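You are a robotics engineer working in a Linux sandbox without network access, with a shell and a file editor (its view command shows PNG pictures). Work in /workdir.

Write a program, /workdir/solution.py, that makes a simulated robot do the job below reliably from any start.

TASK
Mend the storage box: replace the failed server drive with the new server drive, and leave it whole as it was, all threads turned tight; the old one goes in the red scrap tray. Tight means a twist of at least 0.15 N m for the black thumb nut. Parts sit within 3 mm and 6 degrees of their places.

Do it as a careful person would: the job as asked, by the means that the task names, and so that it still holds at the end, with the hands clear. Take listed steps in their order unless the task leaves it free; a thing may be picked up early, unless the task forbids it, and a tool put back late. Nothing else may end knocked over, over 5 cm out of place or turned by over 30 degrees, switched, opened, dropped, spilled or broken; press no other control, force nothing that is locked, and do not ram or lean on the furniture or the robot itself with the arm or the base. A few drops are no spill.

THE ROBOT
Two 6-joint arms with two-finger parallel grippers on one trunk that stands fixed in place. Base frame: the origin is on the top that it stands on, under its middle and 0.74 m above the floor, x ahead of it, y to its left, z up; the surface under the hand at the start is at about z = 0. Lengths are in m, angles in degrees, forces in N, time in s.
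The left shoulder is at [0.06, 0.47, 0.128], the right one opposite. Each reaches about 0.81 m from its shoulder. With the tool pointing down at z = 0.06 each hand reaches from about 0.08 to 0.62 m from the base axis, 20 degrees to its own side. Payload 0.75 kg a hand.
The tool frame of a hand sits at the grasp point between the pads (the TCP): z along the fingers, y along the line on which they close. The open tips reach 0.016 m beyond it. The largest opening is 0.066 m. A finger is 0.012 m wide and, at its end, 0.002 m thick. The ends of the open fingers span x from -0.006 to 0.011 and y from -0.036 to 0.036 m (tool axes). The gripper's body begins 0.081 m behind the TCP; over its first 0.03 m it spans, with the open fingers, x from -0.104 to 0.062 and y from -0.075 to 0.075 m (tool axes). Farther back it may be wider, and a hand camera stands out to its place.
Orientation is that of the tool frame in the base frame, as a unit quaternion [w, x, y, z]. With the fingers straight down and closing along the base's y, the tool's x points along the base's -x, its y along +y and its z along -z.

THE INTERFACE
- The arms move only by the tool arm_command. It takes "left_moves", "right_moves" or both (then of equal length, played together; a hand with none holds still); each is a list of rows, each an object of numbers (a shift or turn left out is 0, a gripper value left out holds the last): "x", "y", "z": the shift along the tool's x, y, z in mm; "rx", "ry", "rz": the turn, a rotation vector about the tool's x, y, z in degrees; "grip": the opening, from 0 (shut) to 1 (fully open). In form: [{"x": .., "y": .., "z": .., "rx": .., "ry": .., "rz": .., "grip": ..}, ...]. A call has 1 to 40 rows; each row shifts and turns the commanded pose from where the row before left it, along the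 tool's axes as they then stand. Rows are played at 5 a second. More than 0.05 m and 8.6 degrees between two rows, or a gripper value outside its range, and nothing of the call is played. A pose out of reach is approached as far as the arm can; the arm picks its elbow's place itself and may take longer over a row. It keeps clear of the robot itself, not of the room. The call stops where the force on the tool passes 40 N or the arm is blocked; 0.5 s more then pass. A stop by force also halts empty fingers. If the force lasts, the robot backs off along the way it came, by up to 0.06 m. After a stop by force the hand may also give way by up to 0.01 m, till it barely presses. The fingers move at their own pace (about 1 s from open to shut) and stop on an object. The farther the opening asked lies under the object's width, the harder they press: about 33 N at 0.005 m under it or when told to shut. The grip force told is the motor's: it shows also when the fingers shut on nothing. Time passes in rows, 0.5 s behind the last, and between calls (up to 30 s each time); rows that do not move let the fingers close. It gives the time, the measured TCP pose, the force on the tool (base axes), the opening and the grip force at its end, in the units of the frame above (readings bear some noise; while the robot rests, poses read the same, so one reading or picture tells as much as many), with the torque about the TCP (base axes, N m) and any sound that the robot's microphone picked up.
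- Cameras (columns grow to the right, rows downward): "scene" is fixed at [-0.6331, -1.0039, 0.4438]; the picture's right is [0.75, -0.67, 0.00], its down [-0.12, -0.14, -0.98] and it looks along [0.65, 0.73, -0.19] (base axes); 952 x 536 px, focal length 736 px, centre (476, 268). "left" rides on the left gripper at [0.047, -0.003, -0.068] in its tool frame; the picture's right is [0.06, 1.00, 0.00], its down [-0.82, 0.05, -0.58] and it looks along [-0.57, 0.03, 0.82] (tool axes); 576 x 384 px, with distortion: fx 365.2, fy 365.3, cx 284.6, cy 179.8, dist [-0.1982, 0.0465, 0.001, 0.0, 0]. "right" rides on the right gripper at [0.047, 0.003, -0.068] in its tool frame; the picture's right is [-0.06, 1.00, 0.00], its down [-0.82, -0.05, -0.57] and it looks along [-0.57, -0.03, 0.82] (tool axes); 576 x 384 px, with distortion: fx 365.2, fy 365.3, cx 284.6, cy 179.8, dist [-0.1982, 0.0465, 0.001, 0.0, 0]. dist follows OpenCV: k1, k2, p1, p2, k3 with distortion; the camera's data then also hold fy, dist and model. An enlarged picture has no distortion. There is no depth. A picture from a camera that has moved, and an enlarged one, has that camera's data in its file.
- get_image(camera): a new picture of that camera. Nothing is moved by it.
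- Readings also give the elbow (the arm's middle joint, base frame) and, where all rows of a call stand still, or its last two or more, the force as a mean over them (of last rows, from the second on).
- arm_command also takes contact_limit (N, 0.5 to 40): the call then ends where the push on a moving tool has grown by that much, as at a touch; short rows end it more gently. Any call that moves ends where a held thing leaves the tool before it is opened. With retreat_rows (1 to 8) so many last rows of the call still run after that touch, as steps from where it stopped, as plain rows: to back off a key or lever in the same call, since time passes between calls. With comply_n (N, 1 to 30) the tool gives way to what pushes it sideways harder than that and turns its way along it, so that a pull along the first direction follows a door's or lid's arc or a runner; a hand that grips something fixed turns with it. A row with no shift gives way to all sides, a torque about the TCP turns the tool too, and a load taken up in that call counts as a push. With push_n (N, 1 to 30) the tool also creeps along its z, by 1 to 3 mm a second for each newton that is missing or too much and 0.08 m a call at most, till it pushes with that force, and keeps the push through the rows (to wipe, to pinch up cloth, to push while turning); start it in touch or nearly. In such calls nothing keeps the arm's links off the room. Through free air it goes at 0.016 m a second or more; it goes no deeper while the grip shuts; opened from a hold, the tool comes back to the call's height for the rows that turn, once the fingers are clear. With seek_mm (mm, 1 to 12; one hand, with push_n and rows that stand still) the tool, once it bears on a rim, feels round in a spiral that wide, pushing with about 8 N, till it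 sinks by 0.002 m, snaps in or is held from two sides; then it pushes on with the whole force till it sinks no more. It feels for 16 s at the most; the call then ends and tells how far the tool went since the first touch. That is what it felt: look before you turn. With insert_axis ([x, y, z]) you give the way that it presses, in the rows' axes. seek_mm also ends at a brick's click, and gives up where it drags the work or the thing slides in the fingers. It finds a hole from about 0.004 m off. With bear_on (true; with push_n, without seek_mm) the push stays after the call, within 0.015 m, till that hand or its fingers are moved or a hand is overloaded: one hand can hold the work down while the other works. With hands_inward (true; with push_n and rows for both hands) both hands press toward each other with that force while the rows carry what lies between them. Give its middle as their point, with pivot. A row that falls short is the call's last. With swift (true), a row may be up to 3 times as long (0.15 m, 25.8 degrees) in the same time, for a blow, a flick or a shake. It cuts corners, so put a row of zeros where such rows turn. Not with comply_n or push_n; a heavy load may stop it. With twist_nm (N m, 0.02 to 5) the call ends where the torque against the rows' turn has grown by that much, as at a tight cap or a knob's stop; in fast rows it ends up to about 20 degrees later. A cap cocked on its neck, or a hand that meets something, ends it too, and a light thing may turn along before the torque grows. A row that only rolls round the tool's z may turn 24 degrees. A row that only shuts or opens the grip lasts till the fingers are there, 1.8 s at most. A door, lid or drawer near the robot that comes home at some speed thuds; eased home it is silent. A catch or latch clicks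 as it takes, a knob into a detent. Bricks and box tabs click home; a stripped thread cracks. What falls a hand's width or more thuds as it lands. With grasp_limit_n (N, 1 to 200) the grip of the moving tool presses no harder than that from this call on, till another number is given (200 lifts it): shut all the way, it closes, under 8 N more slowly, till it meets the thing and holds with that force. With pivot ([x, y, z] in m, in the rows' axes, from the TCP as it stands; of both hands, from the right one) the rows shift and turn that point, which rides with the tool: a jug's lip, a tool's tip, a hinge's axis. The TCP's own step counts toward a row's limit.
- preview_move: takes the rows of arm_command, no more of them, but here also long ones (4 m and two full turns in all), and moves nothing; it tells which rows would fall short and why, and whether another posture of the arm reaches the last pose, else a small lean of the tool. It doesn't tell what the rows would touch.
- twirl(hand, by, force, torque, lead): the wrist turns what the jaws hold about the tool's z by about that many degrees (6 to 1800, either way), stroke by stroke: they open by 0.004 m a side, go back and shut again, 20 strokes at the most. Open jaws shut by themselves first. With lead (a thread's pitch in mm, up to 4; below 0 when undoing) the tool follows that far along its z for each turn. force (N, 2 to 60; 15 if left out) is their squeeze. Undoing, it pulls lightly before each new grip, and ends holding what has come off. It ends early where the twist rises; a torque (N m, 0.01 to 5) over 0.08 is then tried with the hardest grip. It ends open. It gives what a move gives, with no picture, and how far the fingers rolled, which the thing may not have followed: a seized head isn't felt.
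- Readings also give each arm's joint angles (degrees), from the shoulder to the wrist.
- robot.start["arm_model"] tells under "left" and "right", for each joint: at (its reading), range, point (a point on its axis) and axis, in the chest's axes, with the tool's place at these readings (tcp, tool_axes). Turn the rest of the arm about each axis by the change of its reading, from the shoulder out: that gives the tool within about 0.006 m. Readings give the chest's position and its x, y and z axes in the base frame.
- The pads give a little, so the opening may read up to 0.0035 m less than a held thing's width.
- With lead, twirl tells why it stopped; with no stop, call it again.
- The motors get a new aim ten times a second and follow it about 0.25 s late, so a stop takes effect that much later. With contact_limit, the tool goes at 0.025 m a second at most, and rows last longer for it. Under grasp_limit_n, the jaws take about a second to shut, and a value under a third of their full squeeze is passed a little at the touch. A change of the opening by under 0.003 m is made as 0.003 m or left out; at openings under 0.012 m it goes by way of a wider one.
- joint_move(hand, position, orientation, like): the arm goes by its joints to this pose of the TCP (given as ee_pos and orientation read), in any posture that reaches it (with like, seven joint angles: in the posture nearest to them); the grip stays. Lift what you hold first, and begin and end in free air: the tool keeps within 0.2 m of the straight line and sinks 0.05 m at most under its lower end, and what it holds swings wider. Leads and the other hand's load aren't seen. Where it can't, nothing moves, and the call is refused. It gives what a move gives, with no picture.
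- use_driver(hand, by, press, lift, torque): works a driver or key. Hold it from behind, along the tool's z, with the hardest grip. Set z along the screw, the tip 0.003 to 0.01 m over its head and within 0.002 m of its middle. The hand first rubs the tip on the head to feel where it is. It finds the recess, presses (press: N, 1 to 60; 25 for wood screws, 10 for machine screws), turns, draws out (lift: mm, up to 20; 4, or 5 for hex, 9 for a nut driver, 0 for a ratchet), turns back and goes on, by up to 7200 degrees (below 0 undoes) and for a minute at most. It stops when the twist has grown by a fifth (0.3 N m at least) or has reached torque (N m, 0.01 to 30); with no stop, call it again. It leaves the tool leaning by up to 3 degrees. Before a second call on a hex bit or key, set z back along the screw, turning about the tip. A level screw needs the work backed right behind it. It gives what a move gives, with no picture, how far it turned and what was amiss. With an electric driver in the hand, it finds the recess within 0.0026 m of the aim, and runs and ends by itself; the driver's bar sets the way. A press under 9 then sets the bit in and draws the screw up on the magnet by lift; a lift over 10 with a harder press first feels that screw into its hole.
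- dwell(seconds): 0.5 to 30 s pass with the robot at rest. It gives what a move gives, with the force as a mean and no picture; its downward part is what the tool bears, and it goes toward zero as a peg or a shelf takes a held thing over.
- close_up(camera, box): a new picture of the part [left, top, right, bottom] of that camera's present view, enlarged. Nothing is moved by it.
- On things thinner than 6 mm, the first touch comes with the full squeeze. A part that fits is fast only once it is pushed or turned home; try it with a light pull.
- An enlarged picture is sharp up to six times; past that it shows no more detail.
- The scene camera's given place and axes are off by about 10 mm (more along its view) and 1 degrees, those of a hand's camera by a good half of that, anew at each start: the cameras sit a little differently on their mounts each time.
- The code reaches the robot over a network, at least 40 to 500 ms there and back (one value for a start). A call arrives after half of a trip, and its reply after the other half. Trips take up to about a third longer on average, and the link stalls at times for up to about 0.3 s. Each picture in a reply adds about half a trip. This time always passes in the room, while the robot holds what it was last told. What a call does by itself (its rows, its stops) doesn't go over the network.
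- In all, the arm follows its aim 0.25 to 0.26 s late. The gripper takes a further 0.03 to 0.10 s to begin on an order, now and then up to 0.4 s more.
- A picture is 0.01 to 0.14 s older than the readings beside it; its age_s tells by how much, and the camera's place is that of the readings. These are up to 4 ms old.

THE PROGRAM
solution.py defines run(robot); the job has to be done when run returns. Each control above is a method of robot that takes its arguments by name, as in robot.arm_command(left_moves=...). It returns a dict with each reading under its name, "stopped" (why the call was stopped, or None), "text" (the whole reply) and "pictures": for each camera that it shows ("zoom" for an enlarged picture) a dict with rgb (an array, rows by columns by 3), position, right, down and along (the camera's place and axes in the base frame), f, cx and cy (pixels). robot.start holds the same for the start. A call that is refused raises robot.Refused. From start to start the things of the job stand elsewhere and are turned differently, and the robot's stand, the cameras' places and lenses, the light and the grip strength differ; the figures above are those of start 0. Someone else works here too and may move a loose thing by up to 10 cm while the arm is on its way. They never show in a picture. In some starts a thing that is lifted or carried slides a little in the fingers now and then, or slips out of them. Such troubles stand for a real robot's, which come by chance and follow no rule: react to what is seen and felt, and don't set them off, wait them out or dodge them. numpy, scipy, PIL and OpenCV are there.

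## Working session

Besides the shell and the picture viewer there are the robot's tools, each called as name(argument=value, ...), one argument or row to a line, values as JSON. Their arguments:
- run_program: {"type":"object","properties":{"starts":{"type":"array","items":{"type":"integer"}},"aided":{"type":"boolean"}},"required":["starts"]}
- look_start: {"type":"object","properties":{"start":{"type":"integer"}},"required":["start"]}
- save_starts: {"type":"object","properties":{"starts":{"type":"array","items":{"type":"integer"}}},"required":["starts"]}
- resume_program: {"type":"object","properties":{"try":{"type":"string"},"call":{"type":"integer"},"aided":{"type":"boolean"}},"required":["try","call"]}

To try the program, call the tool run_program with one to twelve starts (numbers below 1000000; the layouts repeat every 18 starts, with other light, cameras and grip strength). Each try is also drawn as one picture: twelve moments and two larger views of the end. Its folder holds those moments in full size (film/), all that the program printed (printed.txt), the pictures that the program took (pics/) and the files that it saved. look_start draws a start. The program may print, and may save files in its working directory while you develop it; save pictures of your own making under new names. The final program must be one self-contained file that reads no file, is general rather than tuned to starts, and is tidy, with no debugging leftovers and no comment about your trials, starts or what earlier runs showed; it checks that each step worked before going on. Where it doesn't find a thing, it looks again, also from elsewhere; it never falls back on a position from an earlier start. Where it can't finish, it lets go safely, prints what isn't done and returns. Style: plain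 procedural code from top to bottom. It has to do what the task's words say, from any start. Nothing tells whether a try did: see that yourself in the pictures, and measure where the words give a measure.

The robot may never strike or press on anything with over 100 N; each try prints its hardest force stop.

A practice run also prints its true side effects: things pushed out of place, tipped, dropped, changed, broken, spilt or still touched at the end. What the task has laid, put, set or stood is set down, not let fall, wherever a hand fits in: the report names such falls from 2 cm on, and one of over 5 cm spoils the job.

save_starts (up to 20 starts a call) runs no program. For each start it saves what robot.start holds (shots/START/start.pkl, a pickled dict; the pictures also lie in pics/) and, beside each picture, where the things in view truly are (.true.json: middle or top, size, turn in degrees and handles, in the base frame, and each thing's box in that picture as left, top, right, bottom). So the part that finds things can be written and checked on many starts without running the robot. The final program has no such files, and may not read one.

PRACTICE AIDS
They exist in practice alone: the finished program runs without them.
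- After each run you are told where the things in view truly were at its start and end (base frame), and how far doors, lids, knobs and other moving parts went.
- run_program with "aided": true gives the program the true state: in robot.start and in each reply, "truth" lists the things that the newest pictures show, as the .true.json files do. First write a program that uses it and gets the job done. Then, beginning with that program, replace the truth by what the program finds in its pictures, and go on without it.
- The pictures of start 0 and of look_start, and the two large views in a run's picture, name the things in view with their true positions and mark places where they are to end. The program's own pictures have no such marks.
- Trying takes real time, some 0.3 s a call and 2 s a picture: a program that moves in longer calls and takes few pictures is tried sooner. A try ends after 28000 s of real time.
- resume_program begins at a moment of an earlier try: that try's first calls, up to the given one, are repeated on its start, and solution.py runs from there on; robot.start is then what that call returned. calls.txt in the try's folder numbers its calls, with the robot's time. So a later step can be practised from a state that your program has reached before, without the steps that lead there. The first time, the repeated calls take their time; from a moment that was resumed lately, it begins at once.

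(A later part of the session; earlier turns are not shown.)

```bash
                if r.get('stopped'): trace('[%d STOPPED] %s'%(DEV['calls'],r['stopped']))
                if extra and 'mean' not in extra[0][:40] or extra and 'heard' in extra[0]: trace('[%d %s] %s'%(DEV['calls'],k,extra[0].replace('\n',' | ')[:330]))
            return r
        return g
def note_truth(r):
    if r.get('truth'): DEV['truth']=r['truth']
HEAVY=('robot','reply','heights')
def state(full=False):
    st={k:v for k,v in S.items() if k not in(('robot','reply') if full else HEAVY)}
    for h in SIDE:
        if h in st and not full: st[h]={k:v for k,v in st[h].items() if k!='lens'}
    return copy.deepcopy(st)
def checkpoint(tag):
    take_reply(S['robot'].dwell(seconds=0.5))
    pickle.dump((state(True),dict(DEV)),open('ck_%d.pkl'%DEV['calls'],'wb')); trace('CHECKPOINT',tag,'call',DEV['calls'],'time',DEV['time'])
def restore(robot,run,call):
    st,dv=pickle.load(open('/workdir/runs/%s/ck_%d.pkl'%(run,call),'rb')); S.clear(); S.update(st); DEV.update(dv); DEV['n']=0; DEV['calls']=call; DEV['depth']=0
    if robot is not None: S['robot']=Spy(robot); take_reply(robot.start)
    else: DEV['live']=False
_picture=picture
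def picture(hand,box=None):
    pic=_picture(hand,box); DEV['n']+=1; pic['n']=DEV['n']
    p={k:v for k,v in pic.items() if k not in('rgb','hidden','colours','channels')}; p['png']=cv2.imencode('.png',pic['rgb'])[1]
    pickle.dump((p,state(),DEV['truth']),open('pic%03d.pkl'%DEV['n'],'wb')); return pic
def loadpic(run,n,keep_state=False):
    p,st,tr=pickle.load(open('/workdir/runs/%s/pic%03d.pkl'%(run,n),'rb')); p['rgb']=cv2.imdecode(p.pop('png'),1)
    if not keep_state: S.clear(); S.update(st); DEV['truth']=tr
    p['hidden']=finger_mask(p,inv(where(p['hand']+' camera'))@where(p['hand']),st[p['hand']]['width']); return p
_match=match
def match(*a):
    DEV['last']=f=_match(*a); return f
_measure=measure
def measure(pic,name,edges_at,centre,least):
    T=inv(where(pic['hand']+' camera'))@where(name); r=_measure(pic,name,edges_at,centre,least); f=DEV['last']
    if f is None: trace('pic',pic.get('n'),name,'no edges')
    else:
        trace('pic',pic.get('n'),pic['hand'][0],name,'%.2f n%d'%(f['score'],f['count']),offset(T,f['pose'],centre),'' if r else 'REJECTED')
        pic.setdefault('fits',{})[name]=f
        if DEV['live']: cv2.imwrite('fit%03d.jpg'%pic['n'],overlay(pic)[:,:,::-1])
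    return r
def overlay(pic,sc=1,g=1):
    im=cv2.resize((255*(pic['rgb']/255.)**g).astype(np.uint8),None,fx=sc,fy=sc,interpolation=cv2.INTER_CUBIC)
    for f in pic.get('fits',{}).values():
        for u,ok in zip(f['pixels'],f['good']):
            cv2.circle(im,tuple(int(a) for a in np.round(((u+.5)*sc-.5)*4)),3,(0,255,0) if ok else (255,0,255),-1,cv2.LINE_AA,2)
    return im
def truth(name):
    return [t for t in DEV['truth'] if name in t['name']]
def spread(name):
    k=S['block'][name]; return np.sqrt(S['P'][k,k])
def brief(a):
    if isinstance(a,np.ndarray) and a.shape==(4,4): return '(%.0f %.0f %.0f y%.0f t%.0f)'%(*a[:3,3]*1000,heading(a),np.degrees(np.arccos(min(1,abs(a[2,2])))))
    if isinstance(a,(str,bool,int,np.bool_)) or a is None: return str(a)
    if isinstance(a,float): return '%.4g'%a
    if isinstance(a,tuple) and len(a)<4: return ' '.join(map(brief,a))
    if isinstance(a,np.ndarray) and a.size<7: return str(a)
    return '.'
def logged(name,after=None):
    f=globals()[name]
    def g(*a,**k):
        if not DEV['live']: return f(*a,**k)
        if not after: trace('>',name,*map(brief,a),'#%d'%DEV['calls'])
        DEV['depth']+=1
        try: r=f(*a,**k)
        finally: DEV['depth']-=1
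        if after: trace('=',name,*[brief(x) for x in a[:2]],'->',brief(r),after(*a),'#%d'%DEV['calls'])
        return r
    globals()[name]=g
def feel(h): return 'F%s w%.1f'%(np.array(S['reply'][h+'_contact_force']),S[h]['width']*1000)
for _n in 'locate pick set_down fetch watch reach_for let_go confirm_seat identify survey free_hands start_nut'.split(): logged(_n)
logged('travel',lambda h,T,*a:str(gap(where(h),T)[:3])+' '+feel(h))
logged('line',lambda h,T,*a:str(gap(where(h),T)[:3])+' '+feel(h))
logged('settle',lambda h,G,*a:str(gap(where(h),G())))
logged('feel_about',lambda h,T,*a:str(gap(where(h),T))+' '+feel(h))
logged('comes_off',lambda h:feel(h))
logged('close_on',lambda h,n:feel(h))
logged('choose_grasp',lambda *a:'')
logged('free_spot',lambda *a:'')
logged('check_hold',lambda n,*a:'off seat '+str(off_seat(n)) if n in S['seat'] else '')
def run_steps(first=0,last=99,tries=1):
    for k,(title,step,*args) in list(enumerate(STEPS))[first:last]:
        trace('==== STEP',k,title,'#%d t%.0f'%(DEV['calls'],DEV['time'])); DEV['step']=k
        for t in range(tries):
            try:
                step(*args); break
            except Trouble as e:
                print('step',k,title,'TROUBLE',e,'#%d'%DEV['calls']); trace('TROUBLE',e)
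                if t==tries-1: return
                free_hands()
            except Exception:
                print('step',k,traceback.format_exc()[-900:]); return
        checkpoint('after %d'%k)
    print('all steps done',DEV['calls'],'calls',DEV['n'],'pics')
E
cat > /workdir/solution.py <<'E'
import sys; sys.path.insert(0,'/workdir/dev')
from core import *
def run(robot):
    begin(Spy(robot)); run_steps()
E
python3 -c "
from core import *
print(len(GRIPPER_POINTS),len(FOREARM_POINTS))"; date
```

```text
445 90
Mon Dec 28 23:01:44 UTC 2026
```

run_program(
  starts=[0],
  aided=true,
)

```text
start 0: the program ran to its end; ended at 361 s after 146 calls; force stops 0; side effects: wj nas nut0 is still touched; picture: runs/028_start0/film.png
truly, at the start (base frame, m): storage box chassis middle [0.154, 0.017, 0.079], turned -76.0 degrees; storage box hood middle [0.154, 0.017, 0.125], turned -76.0 degrees; new server drive middle [0.158, -0.245, 0.054], turned -90.0 degrees; black thumb nut middle [0.132, 0.105, 0.158], turned -76.0 degrees; black thumb nut middle [0.176, -0.07, 0.158], turned -76.0 degrees; red scrap tray middle [0.193, 0.245, 0.018], turned -90.0 degrees; leaflet middle [0.457, -0.28, 0.133], turned -93.0 degrees
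truly, at the end (base frame, m): storage box chassis middle [0.154, 0.017, 0.079], turned -76.0 degrees; storage box hood middle [0.154, 0.017, 0.125], turned -75.0 degrees; new server drive middle [0.158, -0.245, 0.054], turned -90.0 degrees; black thumb nut middle [0.133, 0.103, 0.186], turned 159.0 degrees; black thumb nut middle [0.176, -0.07, 0.158], turned -76.0 degrees; scrap tray top [0.193, 0.245, 0.004], turned -90.0 degrees; red scrap tray middle [0.193, 0.245, 0.018], turned -90.0 degrees; leaflet middle [0.457, -0.28, 0.133], turned -93.0 degrees
step 2 undoing the left nut TROUBLE there is no free spot for the left nut #146
```

```bash
cd /workdir && ls dev runs | head -120 && wc -l dev/p*.py dev/devaid.py && cat runs/028_start0/trace.txt | tail -60
```

```text
dev:
__pycache__
core.py
ctl.py
devaid.py
fit.py
hoodfits.pkl
kin.py
layouts.py
p1_geom.py
p2_model.py
p3_see.py
p4_filter.py
p5_move.py
p6_find.py
p7_plan.py
p8_skills.py
p9_job.py
plot.py
r_bridge.py
rb.py
refine.py
sh.py
t_cls.py
t_col.py
t_err.py
t_ev.py
t_find.py
t_finger.py
t_hood.py
t_k.py
t_reach.py
viz.py
x1.py

runs:
002_start1
003_start0
004_start0
004_start1
006_start2
007_start2
008_start0
009_start1
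010_start1
011_start0
012_start0
013_start0
014_start0
015_start0
016_start0
017_start0
018_start0
019_start0
020_start0
021_start0
022_start0
023_start0
024_start0
025_start0
026_start0
027_start19
027_start21
027_start22
027_start23
027_start28
027_start29
027_start31
027_start33
027_start38
028_start0
  128 dev/p1_geom.py
  100 dev/p2_model.py
  215 dev/p3_see.py
  150 dev/p4_filter.py
  166 dev/p5_move.py
  147 dev/p6_find.py
  154 dev/p7_plan.py
  417 dev/p8_skills.py
   68 dev/p9_job.py
   10 dev/plot.py
  109 dev/devaid.py
 1664 total
  pic 19 r new drive 0.77 n197 [-4.2  0.6 -0.3  0.2  0.2 -1.4] 
  pic 20 r new drive 0.77 n189 [-0.5  0.1 -0.9  0.1 -0.  -0.4] 
  pic 21 r new drive 0.80 n155 [ 1.6  0.7 -0.1 -0.2  0.5  0.8] 
  pic 24 r new drive 0.78 n149 [ 0.8  0.3 -0.4  0.  -0.1  0.4] 
  pic 25 r new drive 0.82 n131 [ 0.2  1.5  0.8  0.1 -0.1 -0.1] 
  pic 28 r new drive 0.79 n125 [ 0.6 -0.2 -0.1 -0.2 -0.1 -0.1] 
  pic 15 l new drive 0.38 n14 [ 0.  -0.2  0.  -0.  -0.  -0. ] REJECTED
  pic 11 l new drive 0.62 n22 [-0.6 -1.6  0.1 -0.1  0.  -0.1] REJECTED
 = travel left (72 86 350 y140 t5) -> None [-1.  -2.7 -2.4] F[ 0.3  4.7 -4.4] w66.0 #65
 pic 29 l chassis 0.91 n393 [-0.5  1.1  1.5  0.   0.1  0.1] 
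 = travel left (292 135 299 y40 t25) -> None [-0.2  1.9 -4.1] F[ 1.2 -0.8  0.2] w66.0 #68
 pic 30 l chassis 0.85 n361 [ 0.3 -0.3 -1.3 -0.2 -0.2  0.2] 
 = travel left (178 139 254 y80 t25) -> None [-1.4 -0.4  0.5] F[ 1.1 -3.5  2.6] w66.0 #71
 pic 31 l chassis 0.84 n355 [ 1.   0.   1.3 -0.2  0.1  0. ] 
 = travel left (260 460 320 y177 t0) -> None [ 0.1 -1.9 -1.6] F[0.3 0.  0.3] w66.0 #74
 = travel right (251 -63 254 y-40 t25) -> None [ 0.9  0.1 -2.9] F[-1.7 -2.2 -1.3] w66.0 #76
 pic 32 r chassis 0.88 n355 [ 0.8  1.4 -0.9  0.3 -0.5 -0.1] 
 = travel right (100 -75 350 y-120 t5) -> None [-1.1  0.7  1.9] F[ 0.1  1.3 -1.3] w66.0 #79
 pic 33 r chassis 0.94 n314 [-0.2 -0.2 -0.5  0.2 -0.1  0.1] 
 = travel right (171 32 305 y60 t15) -> None [1.3 0.1 0.7] F[-1.6 -8.3 -5.8] w66.0 #82
 pic 34 r chassis 0.90 n272 [ 0.6 -0.5 -0.5  0.2 -0.2  0. ] 
 CHECKPOINT after 1 call 84 time 225.5
 ==== STEP 2 undoing the left nut #84 t226
 = choose_grasp left nut (137 105 152 y-76 t0) -> left (0 0 20 y-150 t0) (137 105 152 y-76 t0)  #84
 > locate left nut left #84
  = travel right (260 -460 320 y-177 t0) -> None [-1.1 -2.5  1.5] F[-0.8 -1.7 -0.1] w66.0 #86
  = travel left (72 85 350 y140 t5) -> None [-0.6 -2.  -2.4] F[ 0.9 -4.3  4.4] w66.0 #88
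  pic 35 l chassis 0.90 n388 [-0.1  0.2  1.  -0.   0.1 -0. ] 
 > reach_for left left nut (-0 -0 19 y28 t0) #89
  = travel left (137 105 221 y-48 t0) -> None [-1.  -0.4 -1.2] F[ 0.  -3.3 -0.4] w40.0 #91
  pic 36 l chassis 0.98 n167 [ 0.3  0.1  0.6 -0.1 -0.  -0. ] 
  pic 36 l left nut 0.95 n81 [ 0.   0.1 -0.1 -0.   0.  -0. ] 
  = line left (137 105 193 y-48 t0) -> None [0.5 0.1 3.6] F[ 0.3 -0.5  0.5] w40.0 #93
  = settle left . -> 0.8713 [ 0.   0.1  1.7  0.   0.  -0.2] #94
  pic 37 l chassis 0.94 n187 [ 0.2 -0.5  0.4 -0.1 -0.1 -0. ] 
  pic 37 l left nut 0.91 n98 [-0.   0.  -0.1  0.   0.  -0. ] 
  = line left (137 105 171 y-48 t0) -> None [ 0.6  2.2 -0.1] F[ 0.4  1.5 -0.8] w40.0 #96
  = settle left . -> 0.69 [ 0.4  0.3  0.2 -0.5 -0.1  0.1] #98
  pic 38 l left nut 0.77 n101 [-0.2 -0.  -0.1 -0.   0.1  0. ] 
 = settle left . -> 0.9783 [ 0.1  0.1  0.4 -0.6  0.1  0.6] #103
 = close_on left left nut -> None F[ 0.   1.9 -0.2] w21.6 #104
 = settle left . -> 0.5897 [ 0.1 -0.1 -0.6 -0.3  0.2  0.1] #109
 = close_on left left nut -> None F[-0.5 -1.5  0.1] w22.8 #110
 = settle left . -> 0.9377 [-0.1  0.5 -0.9 -0.1  0.3  1.2] #113
 = close_on left left nut -> None F[-1.1  0.2  0.3] w22.2 #114
 = settle left . -> 0.9534 [ 0.6 -0.8 -0.7 -0.6  0.2 -0.1] #119
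 = close_on left left nut -> None F[ 1.  -3.3  3.1] w21.8 #120
 = settle left . -> 0.9423 [ 0.6 -0.5 -0.9 -0.5 -0.   0.1] #124
 = close_on left left nut -> None F[ 1.1 -2.8 -0.1] w22.8 #125
 = settle left . -> 0.9136 [ 0.3 -0.6 -0.9 -0.5 -0.1  0.4] #128
 = close_on left left nut -> None F[-1.6  1.7  0.1] w21.8 #129
 = comes_off left -> False F[ 0.2 -2.2  1.5] w21.3 #132
 = settle left . -> 0.8988 [-0.1  0.6 -0.9 -0.2  0.1  0.4] #135
 = close_on left left nut -> None F[-0.8 -3.2  3. ] w22.6 #136
 = comes_off left -> False F[ 0.5 -0.9  0. ] w22.4 #139
 = settle left . -> 0.9033 [ 0.7 -0.1 -0.1 -0.4  0.   1.1] #142
 = close_on left left nut -> None F[0.1 0.6 1.9] w22.7 #143
 = comes_off left -> True F[-0.2  0.2 -1. ] w22.7 #145
 = line left (137 104 199 y-107 t1) -> None [ 0.8 -1.1 -0.9] F[-0.4  0.4 -0.5] w22.7 #146
 TROUBLE there is no free spot for the left nut
```

```bash
cd /workdir && cat dev/p1_geom.py dev/p2_model.py
```

```text
"""Replace the failed drive of the storage box and put the box together again.

The hand cameras do all the finding. Every picture is matched against edge models of the parts, and a
Kalman filter keeps both the places of the parts and the errors of the arms' readings up to date.
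Lengths are in metres and angles in degrees; small offsets are six numbers in millimetres and degrees.
"""
import itertools

import cv2
import numpy as np
from scipy.spatial.transform import Rotation

SIDE = {"left": 1, "right": -1}
OTHER = {"left": "right", "right": "left"}
UPPER_ARM, FOREARM, HAND, ELBOW_BEND = 0.30594, 0.3, 0.1998, 11.31
JOINT_LOW = np.array([-100, -95, 27, -150, 12, -171])
JOINT_HIGH = np.array([100, 66, 165, 150, 122, 171])
ORIGIN = np.zeros(3)

S = {}  # all that the program knows during a run


class Trouble(Exception):
    """A step could not be done."""


# ---------------------------------------------------------------- geometry

def rot(vector):
    return cv2.Rodrigues(np.radians(np.asarray(vector, float)))[0]


def rotvec(R):
    return Rotation.from_matrix(R).as_rotvec(degrees=True)


def frame(place=ORIGIN, R=None):
    T = np.eye(4)
    T[:3, 3] = place
    if R is not None:
        T[:3, :3] = R
    return T


def flat(x, y, yaw, z=0.0):
    return frame([x, y, z], rot([0, 0, yaw]))


def inv(T):
    return frame(-T[:3, :3].T @ T[:3, 3], T[:3, :3].T)


def apply(T, points):
    return np.asarray(points, float) @ T[:3, :3].T + T[:3, 3]


def unit(v):
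    return v / (np.linalg.norm(v, axis=-1, keepdims=True) + 1e-12)


def heading(T):
    return np.degrees(np.arctan2(T[1, 0], T[0, 0]))


def raised(T, height):
    return frame([0, 0, height]) @ T


def gap(A, B):
    """How far A lies from B, in base axes."""
    return np.r_[(A[:3, 3] - B[:3, 3]) * 1000, rotvec(A[:3, :3] @ B[:3, :3].T)]


def nudge(x, centre=ORIGIN):
    """The small motion x, turning about centre."""
    R = rot(x[3:])
    return frame(centre - R @ centre + np.asarray(x[:3]) / 1000, R)


def offset(A, B, centre=ORIGIN):
    """The nudge that takes A to B, in A's axes."""
    M = inv(A) @ B
    return np.r_[(apply(M, centre) - centre) * 1000, rotvec(M[:3, :3])]


def between(A, B, share):
    turn = rotvec(A[:3, :3].T @ B[:3, :3])
    return frame(A[:3, 3] + share * (B[:3, 3] - A[:3, 3]), A[:3, :3] @ rot(share * turn))


def downward(place, yaw, lean=0.0):
    """A tool pose with the camera looking toward yaw; lean swings the wrist back to the camera's side."""
    return frame(place, rot([0, 0, yaw]) @ rot([0, -lean, 0]) @ np.diag([-1, 1, -1]))


def shoulder(hand):
    return np.array([0.06, 0.47 * SIDE[hand], 0.128])


def forward(hand, q):
    s = SIDE[hand]
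    R = rot([0, 0, -s * q[0]])
    p = shoulder(hand) + R @ rot([0, q[1] + ELBOW_BEND, 0]) @ [0, 0, UPPER_ARM]
    R = R @ rot([0, q[1] + q[2], 0])
    p = p + R @ [0, 0, FOREARM]
    R = R @ rot([0, 0, -s * q[3]]) @ rot([0, q[4], 0]) @ rot([0, 0, -s * q[5]])
    return frame(p + R @ [0, 0, HAND], R)


def inverse(hand, T):
    """Joint angles, elbow up, for a tool pose; the arm is stretched toward a pose that is too far."""
    s = SIDE[hand]
    w = T[:3, 3] - HAND * T[:3, 2] - shoulder(hand)
    d = np.clip(np.linalg.norm(w), 0.05, UPPER_ARM + FOREARM - 1e-5)
    base = -s * np.degrees(np.arctan2(w[1], w[0]))
    slope = np.degrees(np.arctan2(np.hypot(w[0], w[1]), w[2]))
    upper = slope - np.degrees(np.arccos((UPPER_ARM**2 + d * d - FOREARM**2) / (2 * UPPER_ARM * d)))
    fore = slope + np.degrees(np.arccos((FOREARM**2 + d * d - UPPER_ARM**2) / (2 * FOREARM * d)))
    M = (rot([0, 0, -s * base]) @ rot([0, fore, 0])).T @ T[:3, :3]
    wrist = np.degrees([-s * np.arctan2(M[1, 2], M[0, 2]), np.arccos(np.clip(M[2, 2], -1, 1)),
                        -s * np.arctan2(M[2, 1], -M[2, 0])])
    return np.r_[base, upper - ELBOW_BEND, fore - upper + ELBOW_BEND, wrist]


def joint_jacobian(hand, q):
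    T = forward(hand, q)
    return np.array([gap(forward(hand, q + e), T) * 100 for e in np.eye(6) * 0.01]).T


# ---------------------------------------------------------------- models of the parts, in millimetres
# The box's frame: x along it, to the right for one who faces its front; y to its back; z up from the table.

TONE = {"black": 0.0, "dark": 0.1, "blue": 0.4, "red": 0.4, "orange": 0.45, "grey": 0.5, "table": 0.6, "light": 0.9}
FINGER = np.array([[15.1, 26.3, -28], [8.6, -0.23, 15], [-2.7, 0.33, 16.4], [-16.7, 3.43, -33]]) / 1000
KNUCKLE = np.array([[-24, 5, -58], [-10, 60, -60], [22, 60, -50], [22, 45, -28]]) / 1000
FIT_FLOOR = np.array([0.15, 0.15, 0.15, 0.08, 0.08, 0.08])
ROD = 0.09


def box(x0, x1, y0, y1, z0, z1, colour):
    return "box", np.array([min(x0, x1), min(y0, y1), z0, max(x0, x1), max(y0, y1), z1]) / 1000, colour


def cylinder(x, y, radius, z0, z1, colour):
    return "cylinder", np.array([x, y, radius, z0, z1]) / 1000, colour


def disc(x, y, radius, z, colour):
    return "disc", np.array([x, y, radius, z - 0.02, z + 0.02]) / 1000, colour


def basin(x, y, wall, floor, height, colour):
    return ([box(-x, x, (y - wall) * s, y * s, 0, height, colour) for s in BOTH]
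            + [box((x - wall) * s, x * s, -y, y, 0, height, colour) for s in BOTH]
            + [box(1 - x, x - 1, 1 - y, y - 1, 0, floor, colour)])


def drive(stripe):
    return [box(-7.5, 7.5, -35, 35, 0, 100, "dark"), box(7.4, 7.55, -35, 35, 0, 99.9, "grey"),
            box(-6.1, 6.1, -31, 31, 99.9, 100.05, stripe)]


def shifted(solids, T):
    """The solids of a part that sits squarely at T."""
    moved = []
    for kind, g, colour in solids:
        if kind == "box":
            corners = apply(frame(T[:3, 3], np.round(T[:3, :3])), g.reshape(2, 3))
            moved.append((kind, np.r_[corners.min(0), corners.max(0)], colour))
        else:
            moved.append((kind, np.r_[apply(T, [g[0], g[1], 0])[:2], g[2], g[3:] + T[2, 3]], colour))
    return moved


def bounds(solid):
    kind, g, _ = solid
    return g.reshape(2, 3) if kind == "box" else np.array([np.r_[g[:2] - g[2], g[3]], np.r_[g[:2] + g[2], g[4]]])


def lattice(solids, step):
    """Points that fill the solids, about a step apart."""
    return np.vstack([list(itertools.product(*[np.linspace(a, b, int((b - a) / step) + 2) for a, b in bounds(solid).T]))
                      for solid in solids])


BOTH = (1, -1)
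NUTS, BAYS = ("left nut", "right nut"), ("drive 1", "drive 2", "drive 3", "drive 4")
MODEL = {
    "chassis": basin(109.8, 51.7, 2.7, 5, 67.5, "dark") + [cylinder(90 * s, 0, 2.5, 5, 156.5, "light") for s in BOTH],
    "hood": [box(-110, 110, -52, 52, 0, 83, "light"), box(-36, 36, -7, 7, 100, 112, "dark")]
            + [box(24 * s, 36 * s, -6.5, 6.5, 83, 100, "dark") for s in BOTH],
    "bridge": [box(-100, 100, -26, 26, 0, 3, "light")]
              + [box(1.2 * s, 50.6 * s, -24.8, 24.8, 3, 17.5, "dark") for s in BOTH]
              + [disc(26 * s, 0, 5.3, 17.6, "light") for s in BOTH] + [cylinder(90 * s, 0, 7.9, 3, 18, "light") for s in BOTH],
    "bar": [box(-100, 100, -12, 12, 2, 14, "orange")],
    "tray": basin(70, 85, 5, 4, 35, "red"),
    "holder": [box(-22, 22, -50, 50, 0, 4, "dark"), box(-12, 12, -40, 40, 4, 30, "dark")],
    "old drive": drive("red"),
    **{name: drive("blue") for name in BAYS + ("new drive",)},
    **{name: [cylinder(0, 0, 11.9, 2.5, 15, "dark"), disc(0, 0, 2.6, 15, "black")] for name in NUTS},
}
SEAT = {"hood": frame([0, 0, 0.068]), "bridge": frame([0, 0, 0.130]), "bar": frame([0, 0, 0.116]),
        "left nut": frame([-ROD, 0, 0.151]), "right nut": frame([ROD, 0, 0.151]),
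        **{name: frame([0.036 * k - 0.054, 0, 0.016]) for k, name in enumerate(BAYS)}}

GRIPPER = [box(-104, 62, -75, 75, -230, -81, "dark"), box(25, 80, -25, 25, -100, -55, "dark"),
           box(-25, 25, -75, 75, -81, -35, "dark"), box(-17, 15, -55, 55, -35, -5, "dark"), box(-6, 11, -38, 38, -5, 16, "dark")]
FOREARM_SHAPE = [box(-35, 35, -35, 35, -300, 30, "dark")]
GRIPPER_POINTS, FOREARM_POINTS = lattice(GRIPPER, 0.03), lattice(FOREARM_SHAPE, 0.04)

# How each part is taken: the grasp point's height over its foot, the tool's turns and leans, the opening
# before the grip, the width in it, and the lift that frees the part from the box.
GRIP = {
    "hood": dict(height=0.110, turns=(0, 180), leans=(0, 10, 20, 30, -10), opening=0.045, width=0.0155, lift=0.10),
    "bridge": dict(height=0.0195, turns=(0, 180), leans=(0, 10, -10), opening=0.066, width=0.051, lift=0.04),
    "bar": dict(height=0.0195, turns=(0, 180), leans=(0, 10, -10), opening=0.045, width=0.023, lift=0.055),
    **{name: dict(height=0.099, turns=(90, -90), leans=(0, 10, 20, -10), opening=0.024, width=0.0145, lift=0.11)
       for name in ("old drive", "new drive")},
    **{name: dict(height=0.0195, turns=range(0, 360, 30), leans=(0,), opening=0.04, width=0.022, lift=0.02) for name in NUTS},
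}
ON_RODS = {"bar": 0.039, "bridge": 0.027, "hood": 0.008}  # how far over its seat each would lie on the rods' tips
STROKE, PITCH = 300, 0.0008

SLACK = np.array([0.04, 0.03, 0.04, 0.1, 0.07, 0.1])
STIFFNESS = np.array([0.75, 4.4, 3.6, 0.9, 1.9, 0.31])
FULL_OPENING = 0.066
FIXED, SEATED = np.zeros(6), np.array([0.4, 0.4, 0.2, 0.1, 0.1, 0.2])
AREA, CELL, HIGHEST = np.array([[-0.15, -0.75], [0.75, 0.75]]), 0.005, 0.28
```

```bash
cd /workdir && cat dev/p3_see.py dev/p4_filter.py
```

```text
# ---------------------------------------------------------------- matching models to pictures

def project(pic, points):
    x, y = points[..., 0] / points[..., 2], points[..., 1] / points[..., 2]
    if pic.get("dist") is not None:
        k1, k2, p1, p2 = pic["dist"][:4]
        r2 = x * x + y * y
        g = 1 + k1 * r2 + k2 * r2 * r2
        x, y = x * g + 2 * p1 * x * y + p2 * (r2 + 2 * x * x), y * g + p1 * (r2 + 2 * y * y) + 2 * p2 * x * y
    return np.stack([pic["f"] * x + pic["cx"], pic.get("fy", pic["f"]) * y + pic["cy"]], -1)


def in_view(pic, points, border=3):
    """The pixels of points given in camera axes, and which of them the picture shows."""
    ahead = (points[..., 2] > 0.02) & (np.hypot(points[..., 0], points[..., 1]) < 1.3 * points[..., 2])
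    u = project(pic, np.where(ahead[..., None], points, [0, 0, 1.0]))
    size = np.array(pic["rgb"].shape[1::-1])
    seen = ahead & (u > border).all(-1) & (u < size - 1 - border).all(-1)
    u = np.clip(u, 0, size - 1)
    if "hidden" in pic:
        seen &= pic["hidden"][u[..., 1].astype(int), u[..., 0].astype(int)] == 0
    return u, seen


def cast(solids, eye, rays):
    """Where rays from eye first meet the solids, with the number of the solid and the face that they meet."""
    reach, which, face = np.full(len(rays), np.inf), np.full(len(rays), -1), np.full(len(rays), -1)
    rays = np.where(np.abs(rays) < 1e-9, 1e-9, rays)
    for k, (kind, g, _) in enumerate(solids):
        if kind == "box":
            a, b = (g[:3] - eye) / rays, (g[3:] - eye) / rays
            near = np.minimum(a, b)
            enter, leave, side = near.max(1), np.maximum(a, b).min(1), near.argmax(1)
        else:
            e = eye[:2] - g[:2]
            square, along = rays[:, 0]**2 + rays[:, 1]**2, rays[:, :2] @ e
            root = along * along - square * (e @ e - g[2]**2)
            half = np.sqrt(np.maximum(root, 0))
            a, b = (g[3] - eye[2]) / rays[:, 2], (g[4] - eye[2]) / rays[:, 2]
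            cap, wall = np.minimum(a, b), (-along - half) / square
            enter, side = np.maximum(cap, wall), np.where(cap > wall, 2, 3)
            leave = np.where(root > 0, np.minimum(np.maximum(a, b), (half - along) / square), -np.inf)
        hit = (enter < leave) & (enter > 0) & (enter < reach)
        reach[hit], which[hit], face[hit] = enter[hit], k, side[hit]
    return reach, which, face


def tones(solids):
    return np.array([TONE[colour] for _, _, colour in solids] + [TONE["table"]])


def outline(solids, eye, focal):
    """Points about five pixels apart along all edges of the solids, and their directions."""
    points, ways = [], []

    def count(middle, length, least):
        return int(np.clip(length * focal / max(np.linalg.norm(middle - eye), 0.04) / 5, least, 150))

    def add_line(p, q):
        n = count((p + q) / 2, np.linalg.norm(q - p), 1)
        points.append(p + np.outer((np.arange(n) + 0.5) / n, q - p))
        ways.append(np.tile(unit(q - p), (n, 1)))

    for kind, g, _ in solids:
        if kind == "box":
            for a, i, j in itertools.product(range(3), (0, 3), (0, 3)):
                p = g[:3].copy()
                p[a - 1], p[a - 2] = g[(a - 1) % 3 + i], g[(a - 2) % 3 + j]
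                add_line(p, p + np.eye(3)[a] * (g[a + 3] - g[a]))
            continue
        for z in g[3:] if kind == "cylinder" else g[4:]:
            t = np.linspace(0, 2 * np.pi, count(np.r_[g[:2], z], 8 * g[2], 10), endpoint=False)
            points.append(np.c_[g[0] + g[2] * np.cos(t), g[1] + g[2] * np.sin(t), 0 * t + z])
            ways.append(np.c_[-np.sin(t), np.cos(t), 0 * t])
        if kind == "cylinder":
            e = eye[:2] - g[:2]
            for s in (1, -1):
                t = np.arctan2(e[1], e[0]) + s * np.arccos(min(1, g[2] / np.linalg.norm(e)))
                flank = g[:2] + g[2] * np.array([np.cos(t), np.sin(t)])
                add_line(np.r_[flank, g[3]], np.r_[flank, g[4]])
    return np.vstack(points), np.vstack(ways)


def pixels(pic, T, points, ways):
    """The pixels of edge points, and the directions across the edges."""
    u = project(pic, apply(T, points))
    t = unit(project(pic, apply(T, points + 1e-4 * ways)) - u)
    return u, np.c_[-t[:, 1], t[:, 0]]


def visible_edges(pic, solids, T, others):
    """The edge points that should show, with the sense of their contrast and their weight."""
    eye = inv(T)[:3, 3]
    points, ways = outline(solids, eye, pic["f"])
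    seen = in_view(pic, apply(T, points))[1]
    points, ways = points[seen], ways[seen]
    Q = apply(T, points)
    across = np.c_[pixels(pic, T, points, ways)[1], 0 * Q[:, 0]] * Q[:, 2:] * 1.2 / pic["f"]
    rays = np.vstack([Q, Q - across, Q + across])
    reach, which, face = cast(solids, eye, rays @ T[:3, :3])
    tone = tones(solids)[which]
    for more, pose in others:
        reach2, which, face2 = cast(more, inv(pose)[:3, 3], rays @ pose[:3, :3])
        hit = reach2 < reach
        reach[hit], tone[hit], face[hit] = reach2[hit], tones(more)[which[hit]], face2[hit] + 10
    depth = (np.minimum(reach, 99).reshape(3, -1) - 1) * np.linalg.norm(Q, axis=1)
    contrast, face = np.diff(tone.reshape(3, -1)[1:], axis=0)[0], face.reshape(3, -1)
    keep = (depth[0] > -0.0003) & ((contrast != 0) | (face[1] != face[2]) | (np.abs(depth[1] - depth[2]) > 0.004))
    contrast = contrast[keep]
    return points[keep], ways[keep], np.sign(contrast) * (np.abs(contrast) > 0.33), np.where(contrast != 0, 1, 0.4)


def edge_strength(pic, u, normals, sense, reach):
    """The strength of an edge at each half pixel along the normals."""
    if "channels" not in pic:
        r, g, b = cv2.split(cv2.GaussianBlur(pic["rgb"].astype(np.float32), (0, 0), 0.7))
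        pic["channels"] = np.dstack([0.299 * r + 0.587 * g + 0.114 * b, g - (r + b) / 2, 0.7 * (r - b)])
    steps = np.arange(-reach - 1, reach + 1.01, 0.5)
    profile = 0
    for along in (-1.5, 0, 1.5):
        start = u + along * np.c_[normals[:, 1], -normals[:, 0]]
        xy = (start[:, None] + steps[None, :, None] * normals[:, None]).astype(np.float32)
        profile = profile + cv2.remap(pic["channels"], xy, None, cv2.INTER_CUBIC, borderMode=cv2.BORDER_REPLICATE) / 3
    slope = profile[:, 2:] - profile[:, :-2]
    return steps[1:-1], np.linalg.norm(slope, axis=2) * (slope[..., 0] * sense[:, None] >= 0)


def edge_candidates(pic, u, normals, sense, reach):
    """The places and the worth of the four strongest edges along each normal."""
    steps, strength = edge_strength(pic, u, normals, sense, reach)
    a, b, c = strength[:, :-2], strength[:, 1:-1], strength[:, 2:]
    peak = np.where((b > a) & (b >= c) & (b > 2.5), b, 0)
    place = steps[1:-1] + 0.25 * (a - c) / np.minimum(a - 2 * b + c, -1e-6)
    best = np.argsort(-peak, axis=1)[:, :4]
    peak, place = np.take_along_axis(peak, best, 1), np.take_along_axis(place, best, 1)
    return np.where(peak > 0, place, 0), peak**2 / (peak**2 + 64)


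def edge_jacobian(pic, T, points, normals, centre):
    u = project(pic, apply(T, points))
    moved = [project(pic, apply(T @ nudge(e, centre), points)) for e in np.eye(6) * 1e-3]
    return u, ((np.array(moved) - u) * normals).sum(2).T * 1e3


def coarse_match(pic, edges, T, centre, doubt):
    """Of many poses that the doubt allows, the one whose edges best meet those of the picture."""
    points, ways, sense, weight = edges
    u, normals = pixels(pic, T, points, ways)
    J = edge_jacobian(pic, T, points, normals, centre)[1] @ np.linalg.cholesky(doubt)
    _, spread, axes = np.linalg.svd(J / np.sqrt(len(J)), full_matrices=False)
    reach = int(min(4 * np.linalg.norm(spread) + 4, 90))
    steps, strength = edge_strength(pic, u, normals, sense, reach)
    strength = (strength**2 / (strength**2 + 150)).astype(np.float32)
    rng, rows = np.random.default_rng(0), np.arange(len(u))
    best, scatter = np.zeros((1, 6)), np.full(6, 1.3)
    for blur in np.geomspace(max(spread[0] / 4, 1.5), 1.2, 4):
        smooth = cv2.GaussianBlur(strength, (int(blur * 6) * 2 + 1, 1), blur * 2) * weight[:, None]
        tries = np.vstack([best, best[rng.integers(len(best), size=2500)] + rng.normal(size=(2500, 6)) * scatter @ axes])
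        column = np.clip(np.round((tries @ J.T - steps[0]) * 2).astype(int), 0, len(steps) - 1)
        worth = smooth[rows, column].sum(1) * (1 - 0.004 * (tries**2).sum(1))
        best, scatter = tries[np.argsort(-worth)[:25]], np.minimum(0.8, 1.2 * blur / (spread + 1e-6))
    return T @ nudge(np.linalg.cholesky(doubt) @ best[0], centre)


def match(pic, edges_at, expected, centre, doubt):
    """Fit a model's edges to a picture, starting from its expected pose in camera axes."""
    T, prior = expected, np.linalg.inv(doubt)
    edges = edges_at(T)
    if len(edges[0]) < 12:
        return None
    T = coarse_match(pic, edges, T, centre, doubt)
    for reach, width in ((8, 2.5), (4, 1.3), (3, 0.7)):
        points, ways, sense, weight = edges_at(T)
        if len(points) < 12:
            return None
        start, normals = pixels(pic, T, points, ways)
        places, worth = edge_candidates(pic, start, normals, sense, reach)
        for _ in range(5):
            u, J = edge_jacobian(pic, T, points, normals, centre)
            miss = places - ((u - start) * normals).sum(1)[:, None]
            chance = worth * np.exp(-0.5 * (miss / width)**2)
            share = chance / (chance.sum(1, keepdims=True) + 0.15) * weight[:, None] / (6 * width**2)
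            info, pull = (J.T * share.sum(1)) @ J, J.T @ (share * miss).sum(1)
            step = np.linalg.solve(info + prior, pull - prior @ offset(expected, T, centre))
            last, T = T, T @ nudge(step, centre)
    good = chance.max(1) > 0.15
    return {"pose": last, "info": info, "pull": pull, "score": (good * weight).sum() / weight.sum(),
            "count": (good * weight).sum(), "pixels": u, "good": good}


def finger_edges(pic, T, width):
    points, ways, sense = [], [], []
    for s in (1, -1):
        corners = FINGER * [1, s, 1] + [0, s * width / 2, 0]
        for p, q, shares in zip(corners, corners[1:], ((0.3, 0.95, 30), (0.2, 0.8, 8), (0.05, 0.95, 40))):
            points.append(p + np.outer(np.linspace(*shares), q - p))
            ways.append(np.tile(unit(q - p), (shares[2], 1)))
            sense.append(np.full(shares[2], s))
    points, ways, sense = np.vstack(points), np.vstack(ways), np.concatenate(sense)
    seen = in_view({k: v for k, v in pic.items() if k != "hidden"}, apply(T, points))[1]
    return points[seen], ways[seen], sense[seen], np.ones(seen.sum())


def finger_mask(pic, T, width):
    mask = np.zeros(pic["rgb"].shape[:2], np.uint8)
    corners = np.vstack([FINGER, KNUCKLE, FINGER[:1]])
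    rim = np.vstack([np.linspace(p, q, 12) for p, q in zip(corners, corners[1:])])
    for s in (1, -1):
        Q = apply(T, rim * [1, s, 1] + [0, s * width / 2, 0])
        Q[:, 2] = np.maximum(Q[:, 2], np.hypot(Q[:, 0], Q[:, 1]) / 1.5)
        cv2.fillPoly(mask, [np.round(project(pic, Q)).astype(np.int32)], 1)
    grow = 2 * int(pic["f"] / 73) + 1
    return cv2.dilate(mask, np.ones((grow, grow), np.uint8))


# ---------------------------------------------------------------- the filter
# Its blocks: for each arm the joints' offsets, their slack, their sag and the camera's mounting;
# for each part a nudge of its pose, which is given relative to its owner (a part, a hand or the table).

def add_block(name, spread, mean=0.0):
    """Start a block of the filter afresh."""
    if name not in S["block"]:
        S["block"][name] = np.arange(len(S["x"]), len(S["x"]) + 6)
        S["x"], S["P"] = np.pad(S["x"], (0, 6)), np.pad(S["P"], (0, 6))
    k = S["block"][name]
    S["P"][k], S["P"][:, k], S["x"][k] = 0, 0, mean
    loosen(name, spread)


def loosen(name, spread):
    k = S["block"][name]
    S["P"][k, k] += np.square(spread)


def value(name):
    return S["x"][S["block"][name]]


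def put(name, pose, spread, owner=None):
    """Enter a part at a pose relative to its owner."""
    add_block(name, spread)
    S["parts"][name] = {"pose": pose, "owner": owner}


def joint_error(hand, q):
    lever = np.sin(np.radians([0, q[1] + ELBOW_BEND, q[1] + q[2], 0, q[1] + q[2] + q[4], 0]))
    return value(hand + " offset") + value(hand + " slack") + value(hand + " sag") * lever


def where(name):
    """The believed pose of a part, of a hand, or of a hand's camera, in the base frame."""
    if name is None:
        return np.eye(4)
    if name in SIDE:
        q = S[name]["q"]
        return forward(name, q + joint_error(name, q))
    if name.endswith(" camera"):
        hand = name.split()[0]
        return where(hand) @ S[hand]["mount"] @ nudge(value(name))
    part = S["parts"][name]
    return where(part["owner"]) @ part["pose"] @ nudge(value(name))


def blocks_of(name):
    if name is None:
        return set()
    if name in SIDE:
        return {name + " offset", name + " slack", name + " sag"}
    return {name} | blocks_of(name.split()[0] if name.endswith(" camera") else S["parts"][name]["owner"])


def relative(base, name, centre=ORIGIN):
    """The pose of name in base's axes, and its derivative by the filter's state."""
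    T = inv(where(base)) @ where(name)
    J = np.zeros((6, len(S["x"])))
    for block in blocks_of(base) ^ blocks_of(name):
        for k in S["block"][block]:
            S["x"][k] += 1e-3
            J[:, k] = offset(T, inv(where(base)) @ where(name), centre) * 1e3
            S["x"][k] -= 1e-3
    return T, J


def absorb(base, name, centre, pose, info, pull=np.zeros(6)):
    """Take in a measurement of name in base's axes: a pose, its information and the fit's remaining pull."""
    before, P = S["x"].copy(), S["P"]
    for _ in range(3):
        T, J = relative(base, name, centre)
        gain = P @ J.T @ np.linalg.inv(np.eye(6) + info @ J @ P @ J.T)
        S["x"] = before + gain @ (pull + info @ (offset(T, pose, centre) + J @ (S["x"] - before)))
    P = P - gain @ info @ J @ P
    S["P"] = (P + P.T) / 2


def hand_to(name, owner, spread):
    """Give a part another owner, where it stands."""
    T, J = relative(owner, name)
    k = S["block"][name]
    change = np.eye(len(S["x"]))
    change[k] = J
    S["P"], S["x"][k] = change @ S["P"] @ change.T, 0
    S["parts"][name] = {"pose": T, "owner": owner}
    loosen(name, spread)


def mask_picture(pic):
    """Mark what the fingers hide and what glare has wiped out."""
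    hand = pic["hand"]
    glare = cv2.erode((pic["rgb"].min(2) > 248).astype(np.uint8), np.ones((5, 5)))
    pic["hidden"] = glare | finger_mask(pic, inv(where(hand + " camera")) @ where(hand), S[hand]["width"])


def picture(hand, box=None):
    if box is None:
        pic = dict(S["robot"].get_image(camera=hand)["pictures"][hand])
    else:
        pic = dict(S["robot"].close_up(camera=hand, box=[int(b) for b in box])["pictures"]["zoom"])
    pic.update(hand=hand, q=S[hand]["q"], eye=inv(where(hand + " camera")))
    mask_picture(pic)
    return pic


def measure(pic, name, edges_at, centre, least):
    """Match a model and, if the picture bears it out, let the filter learn from it."""
    camera = pic["hand"] + " camera"
    T, J = relative(camera, name, centre)
    found = match(pic, edges_at, T, centre, 1.5 * J @ S["P"] @ J.T + np.diag(FIT_FLOOR**2 * 4))
    if found is None or found["score"] < least:
        return None
    soften = np.linalg.inv(np.eye(6) + found["info"] @ np.diag(FIT_FLOOR**2))
    absorb(camera, name, centre, found["pose"], soften @ found["info"], soften @ found["pull"])
    return found


def see_fingers(pic):
    hand = pic["hand"]
    found = measure(pic, hand, lambda T: finger_edges(pic, T, S[hand]["width"]), ORIGIN, 0.6)
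    mask_picture(pic)
    return found


def riders(name):
    """The parts that sit in their places on a part, or that a hand holds."""
    return [n for n, part in S["parts"].items() if part["owner"] == name]


def assembly(name):
    return MODEL[name] + [solid for n in riders(name) for solid in shifted(MODEL[n], inv(where(name)) @ where(n))]


def surroundings(hand, eye, name):
    """All that may hide a part from a hand's camera, or lie behind it."""
    others = [(MODEL[n], eye @ where(n)) for n, part in S["parts"].items() if name not in (n, part["owner"])]
    return others + [(GRIPPER, eye @ where(OTHER[hand]))]


def see(pic, name, least=0.65):
    """Match a part, with all that sits in place on it, to a picture."""
    eye = inv(where(pic["hand"] + " camera"))
    solids, others = assembly(name), surroundings(pic["hand"], eye, name)
    points = visible_edges(pic, solids, eye @ where(name), others)[0]
    if len(points) < 12:
        return None
    return measure(pic, name, lambda T: visible_edges(pic, solids, T, others), points.mean(0), least)
```

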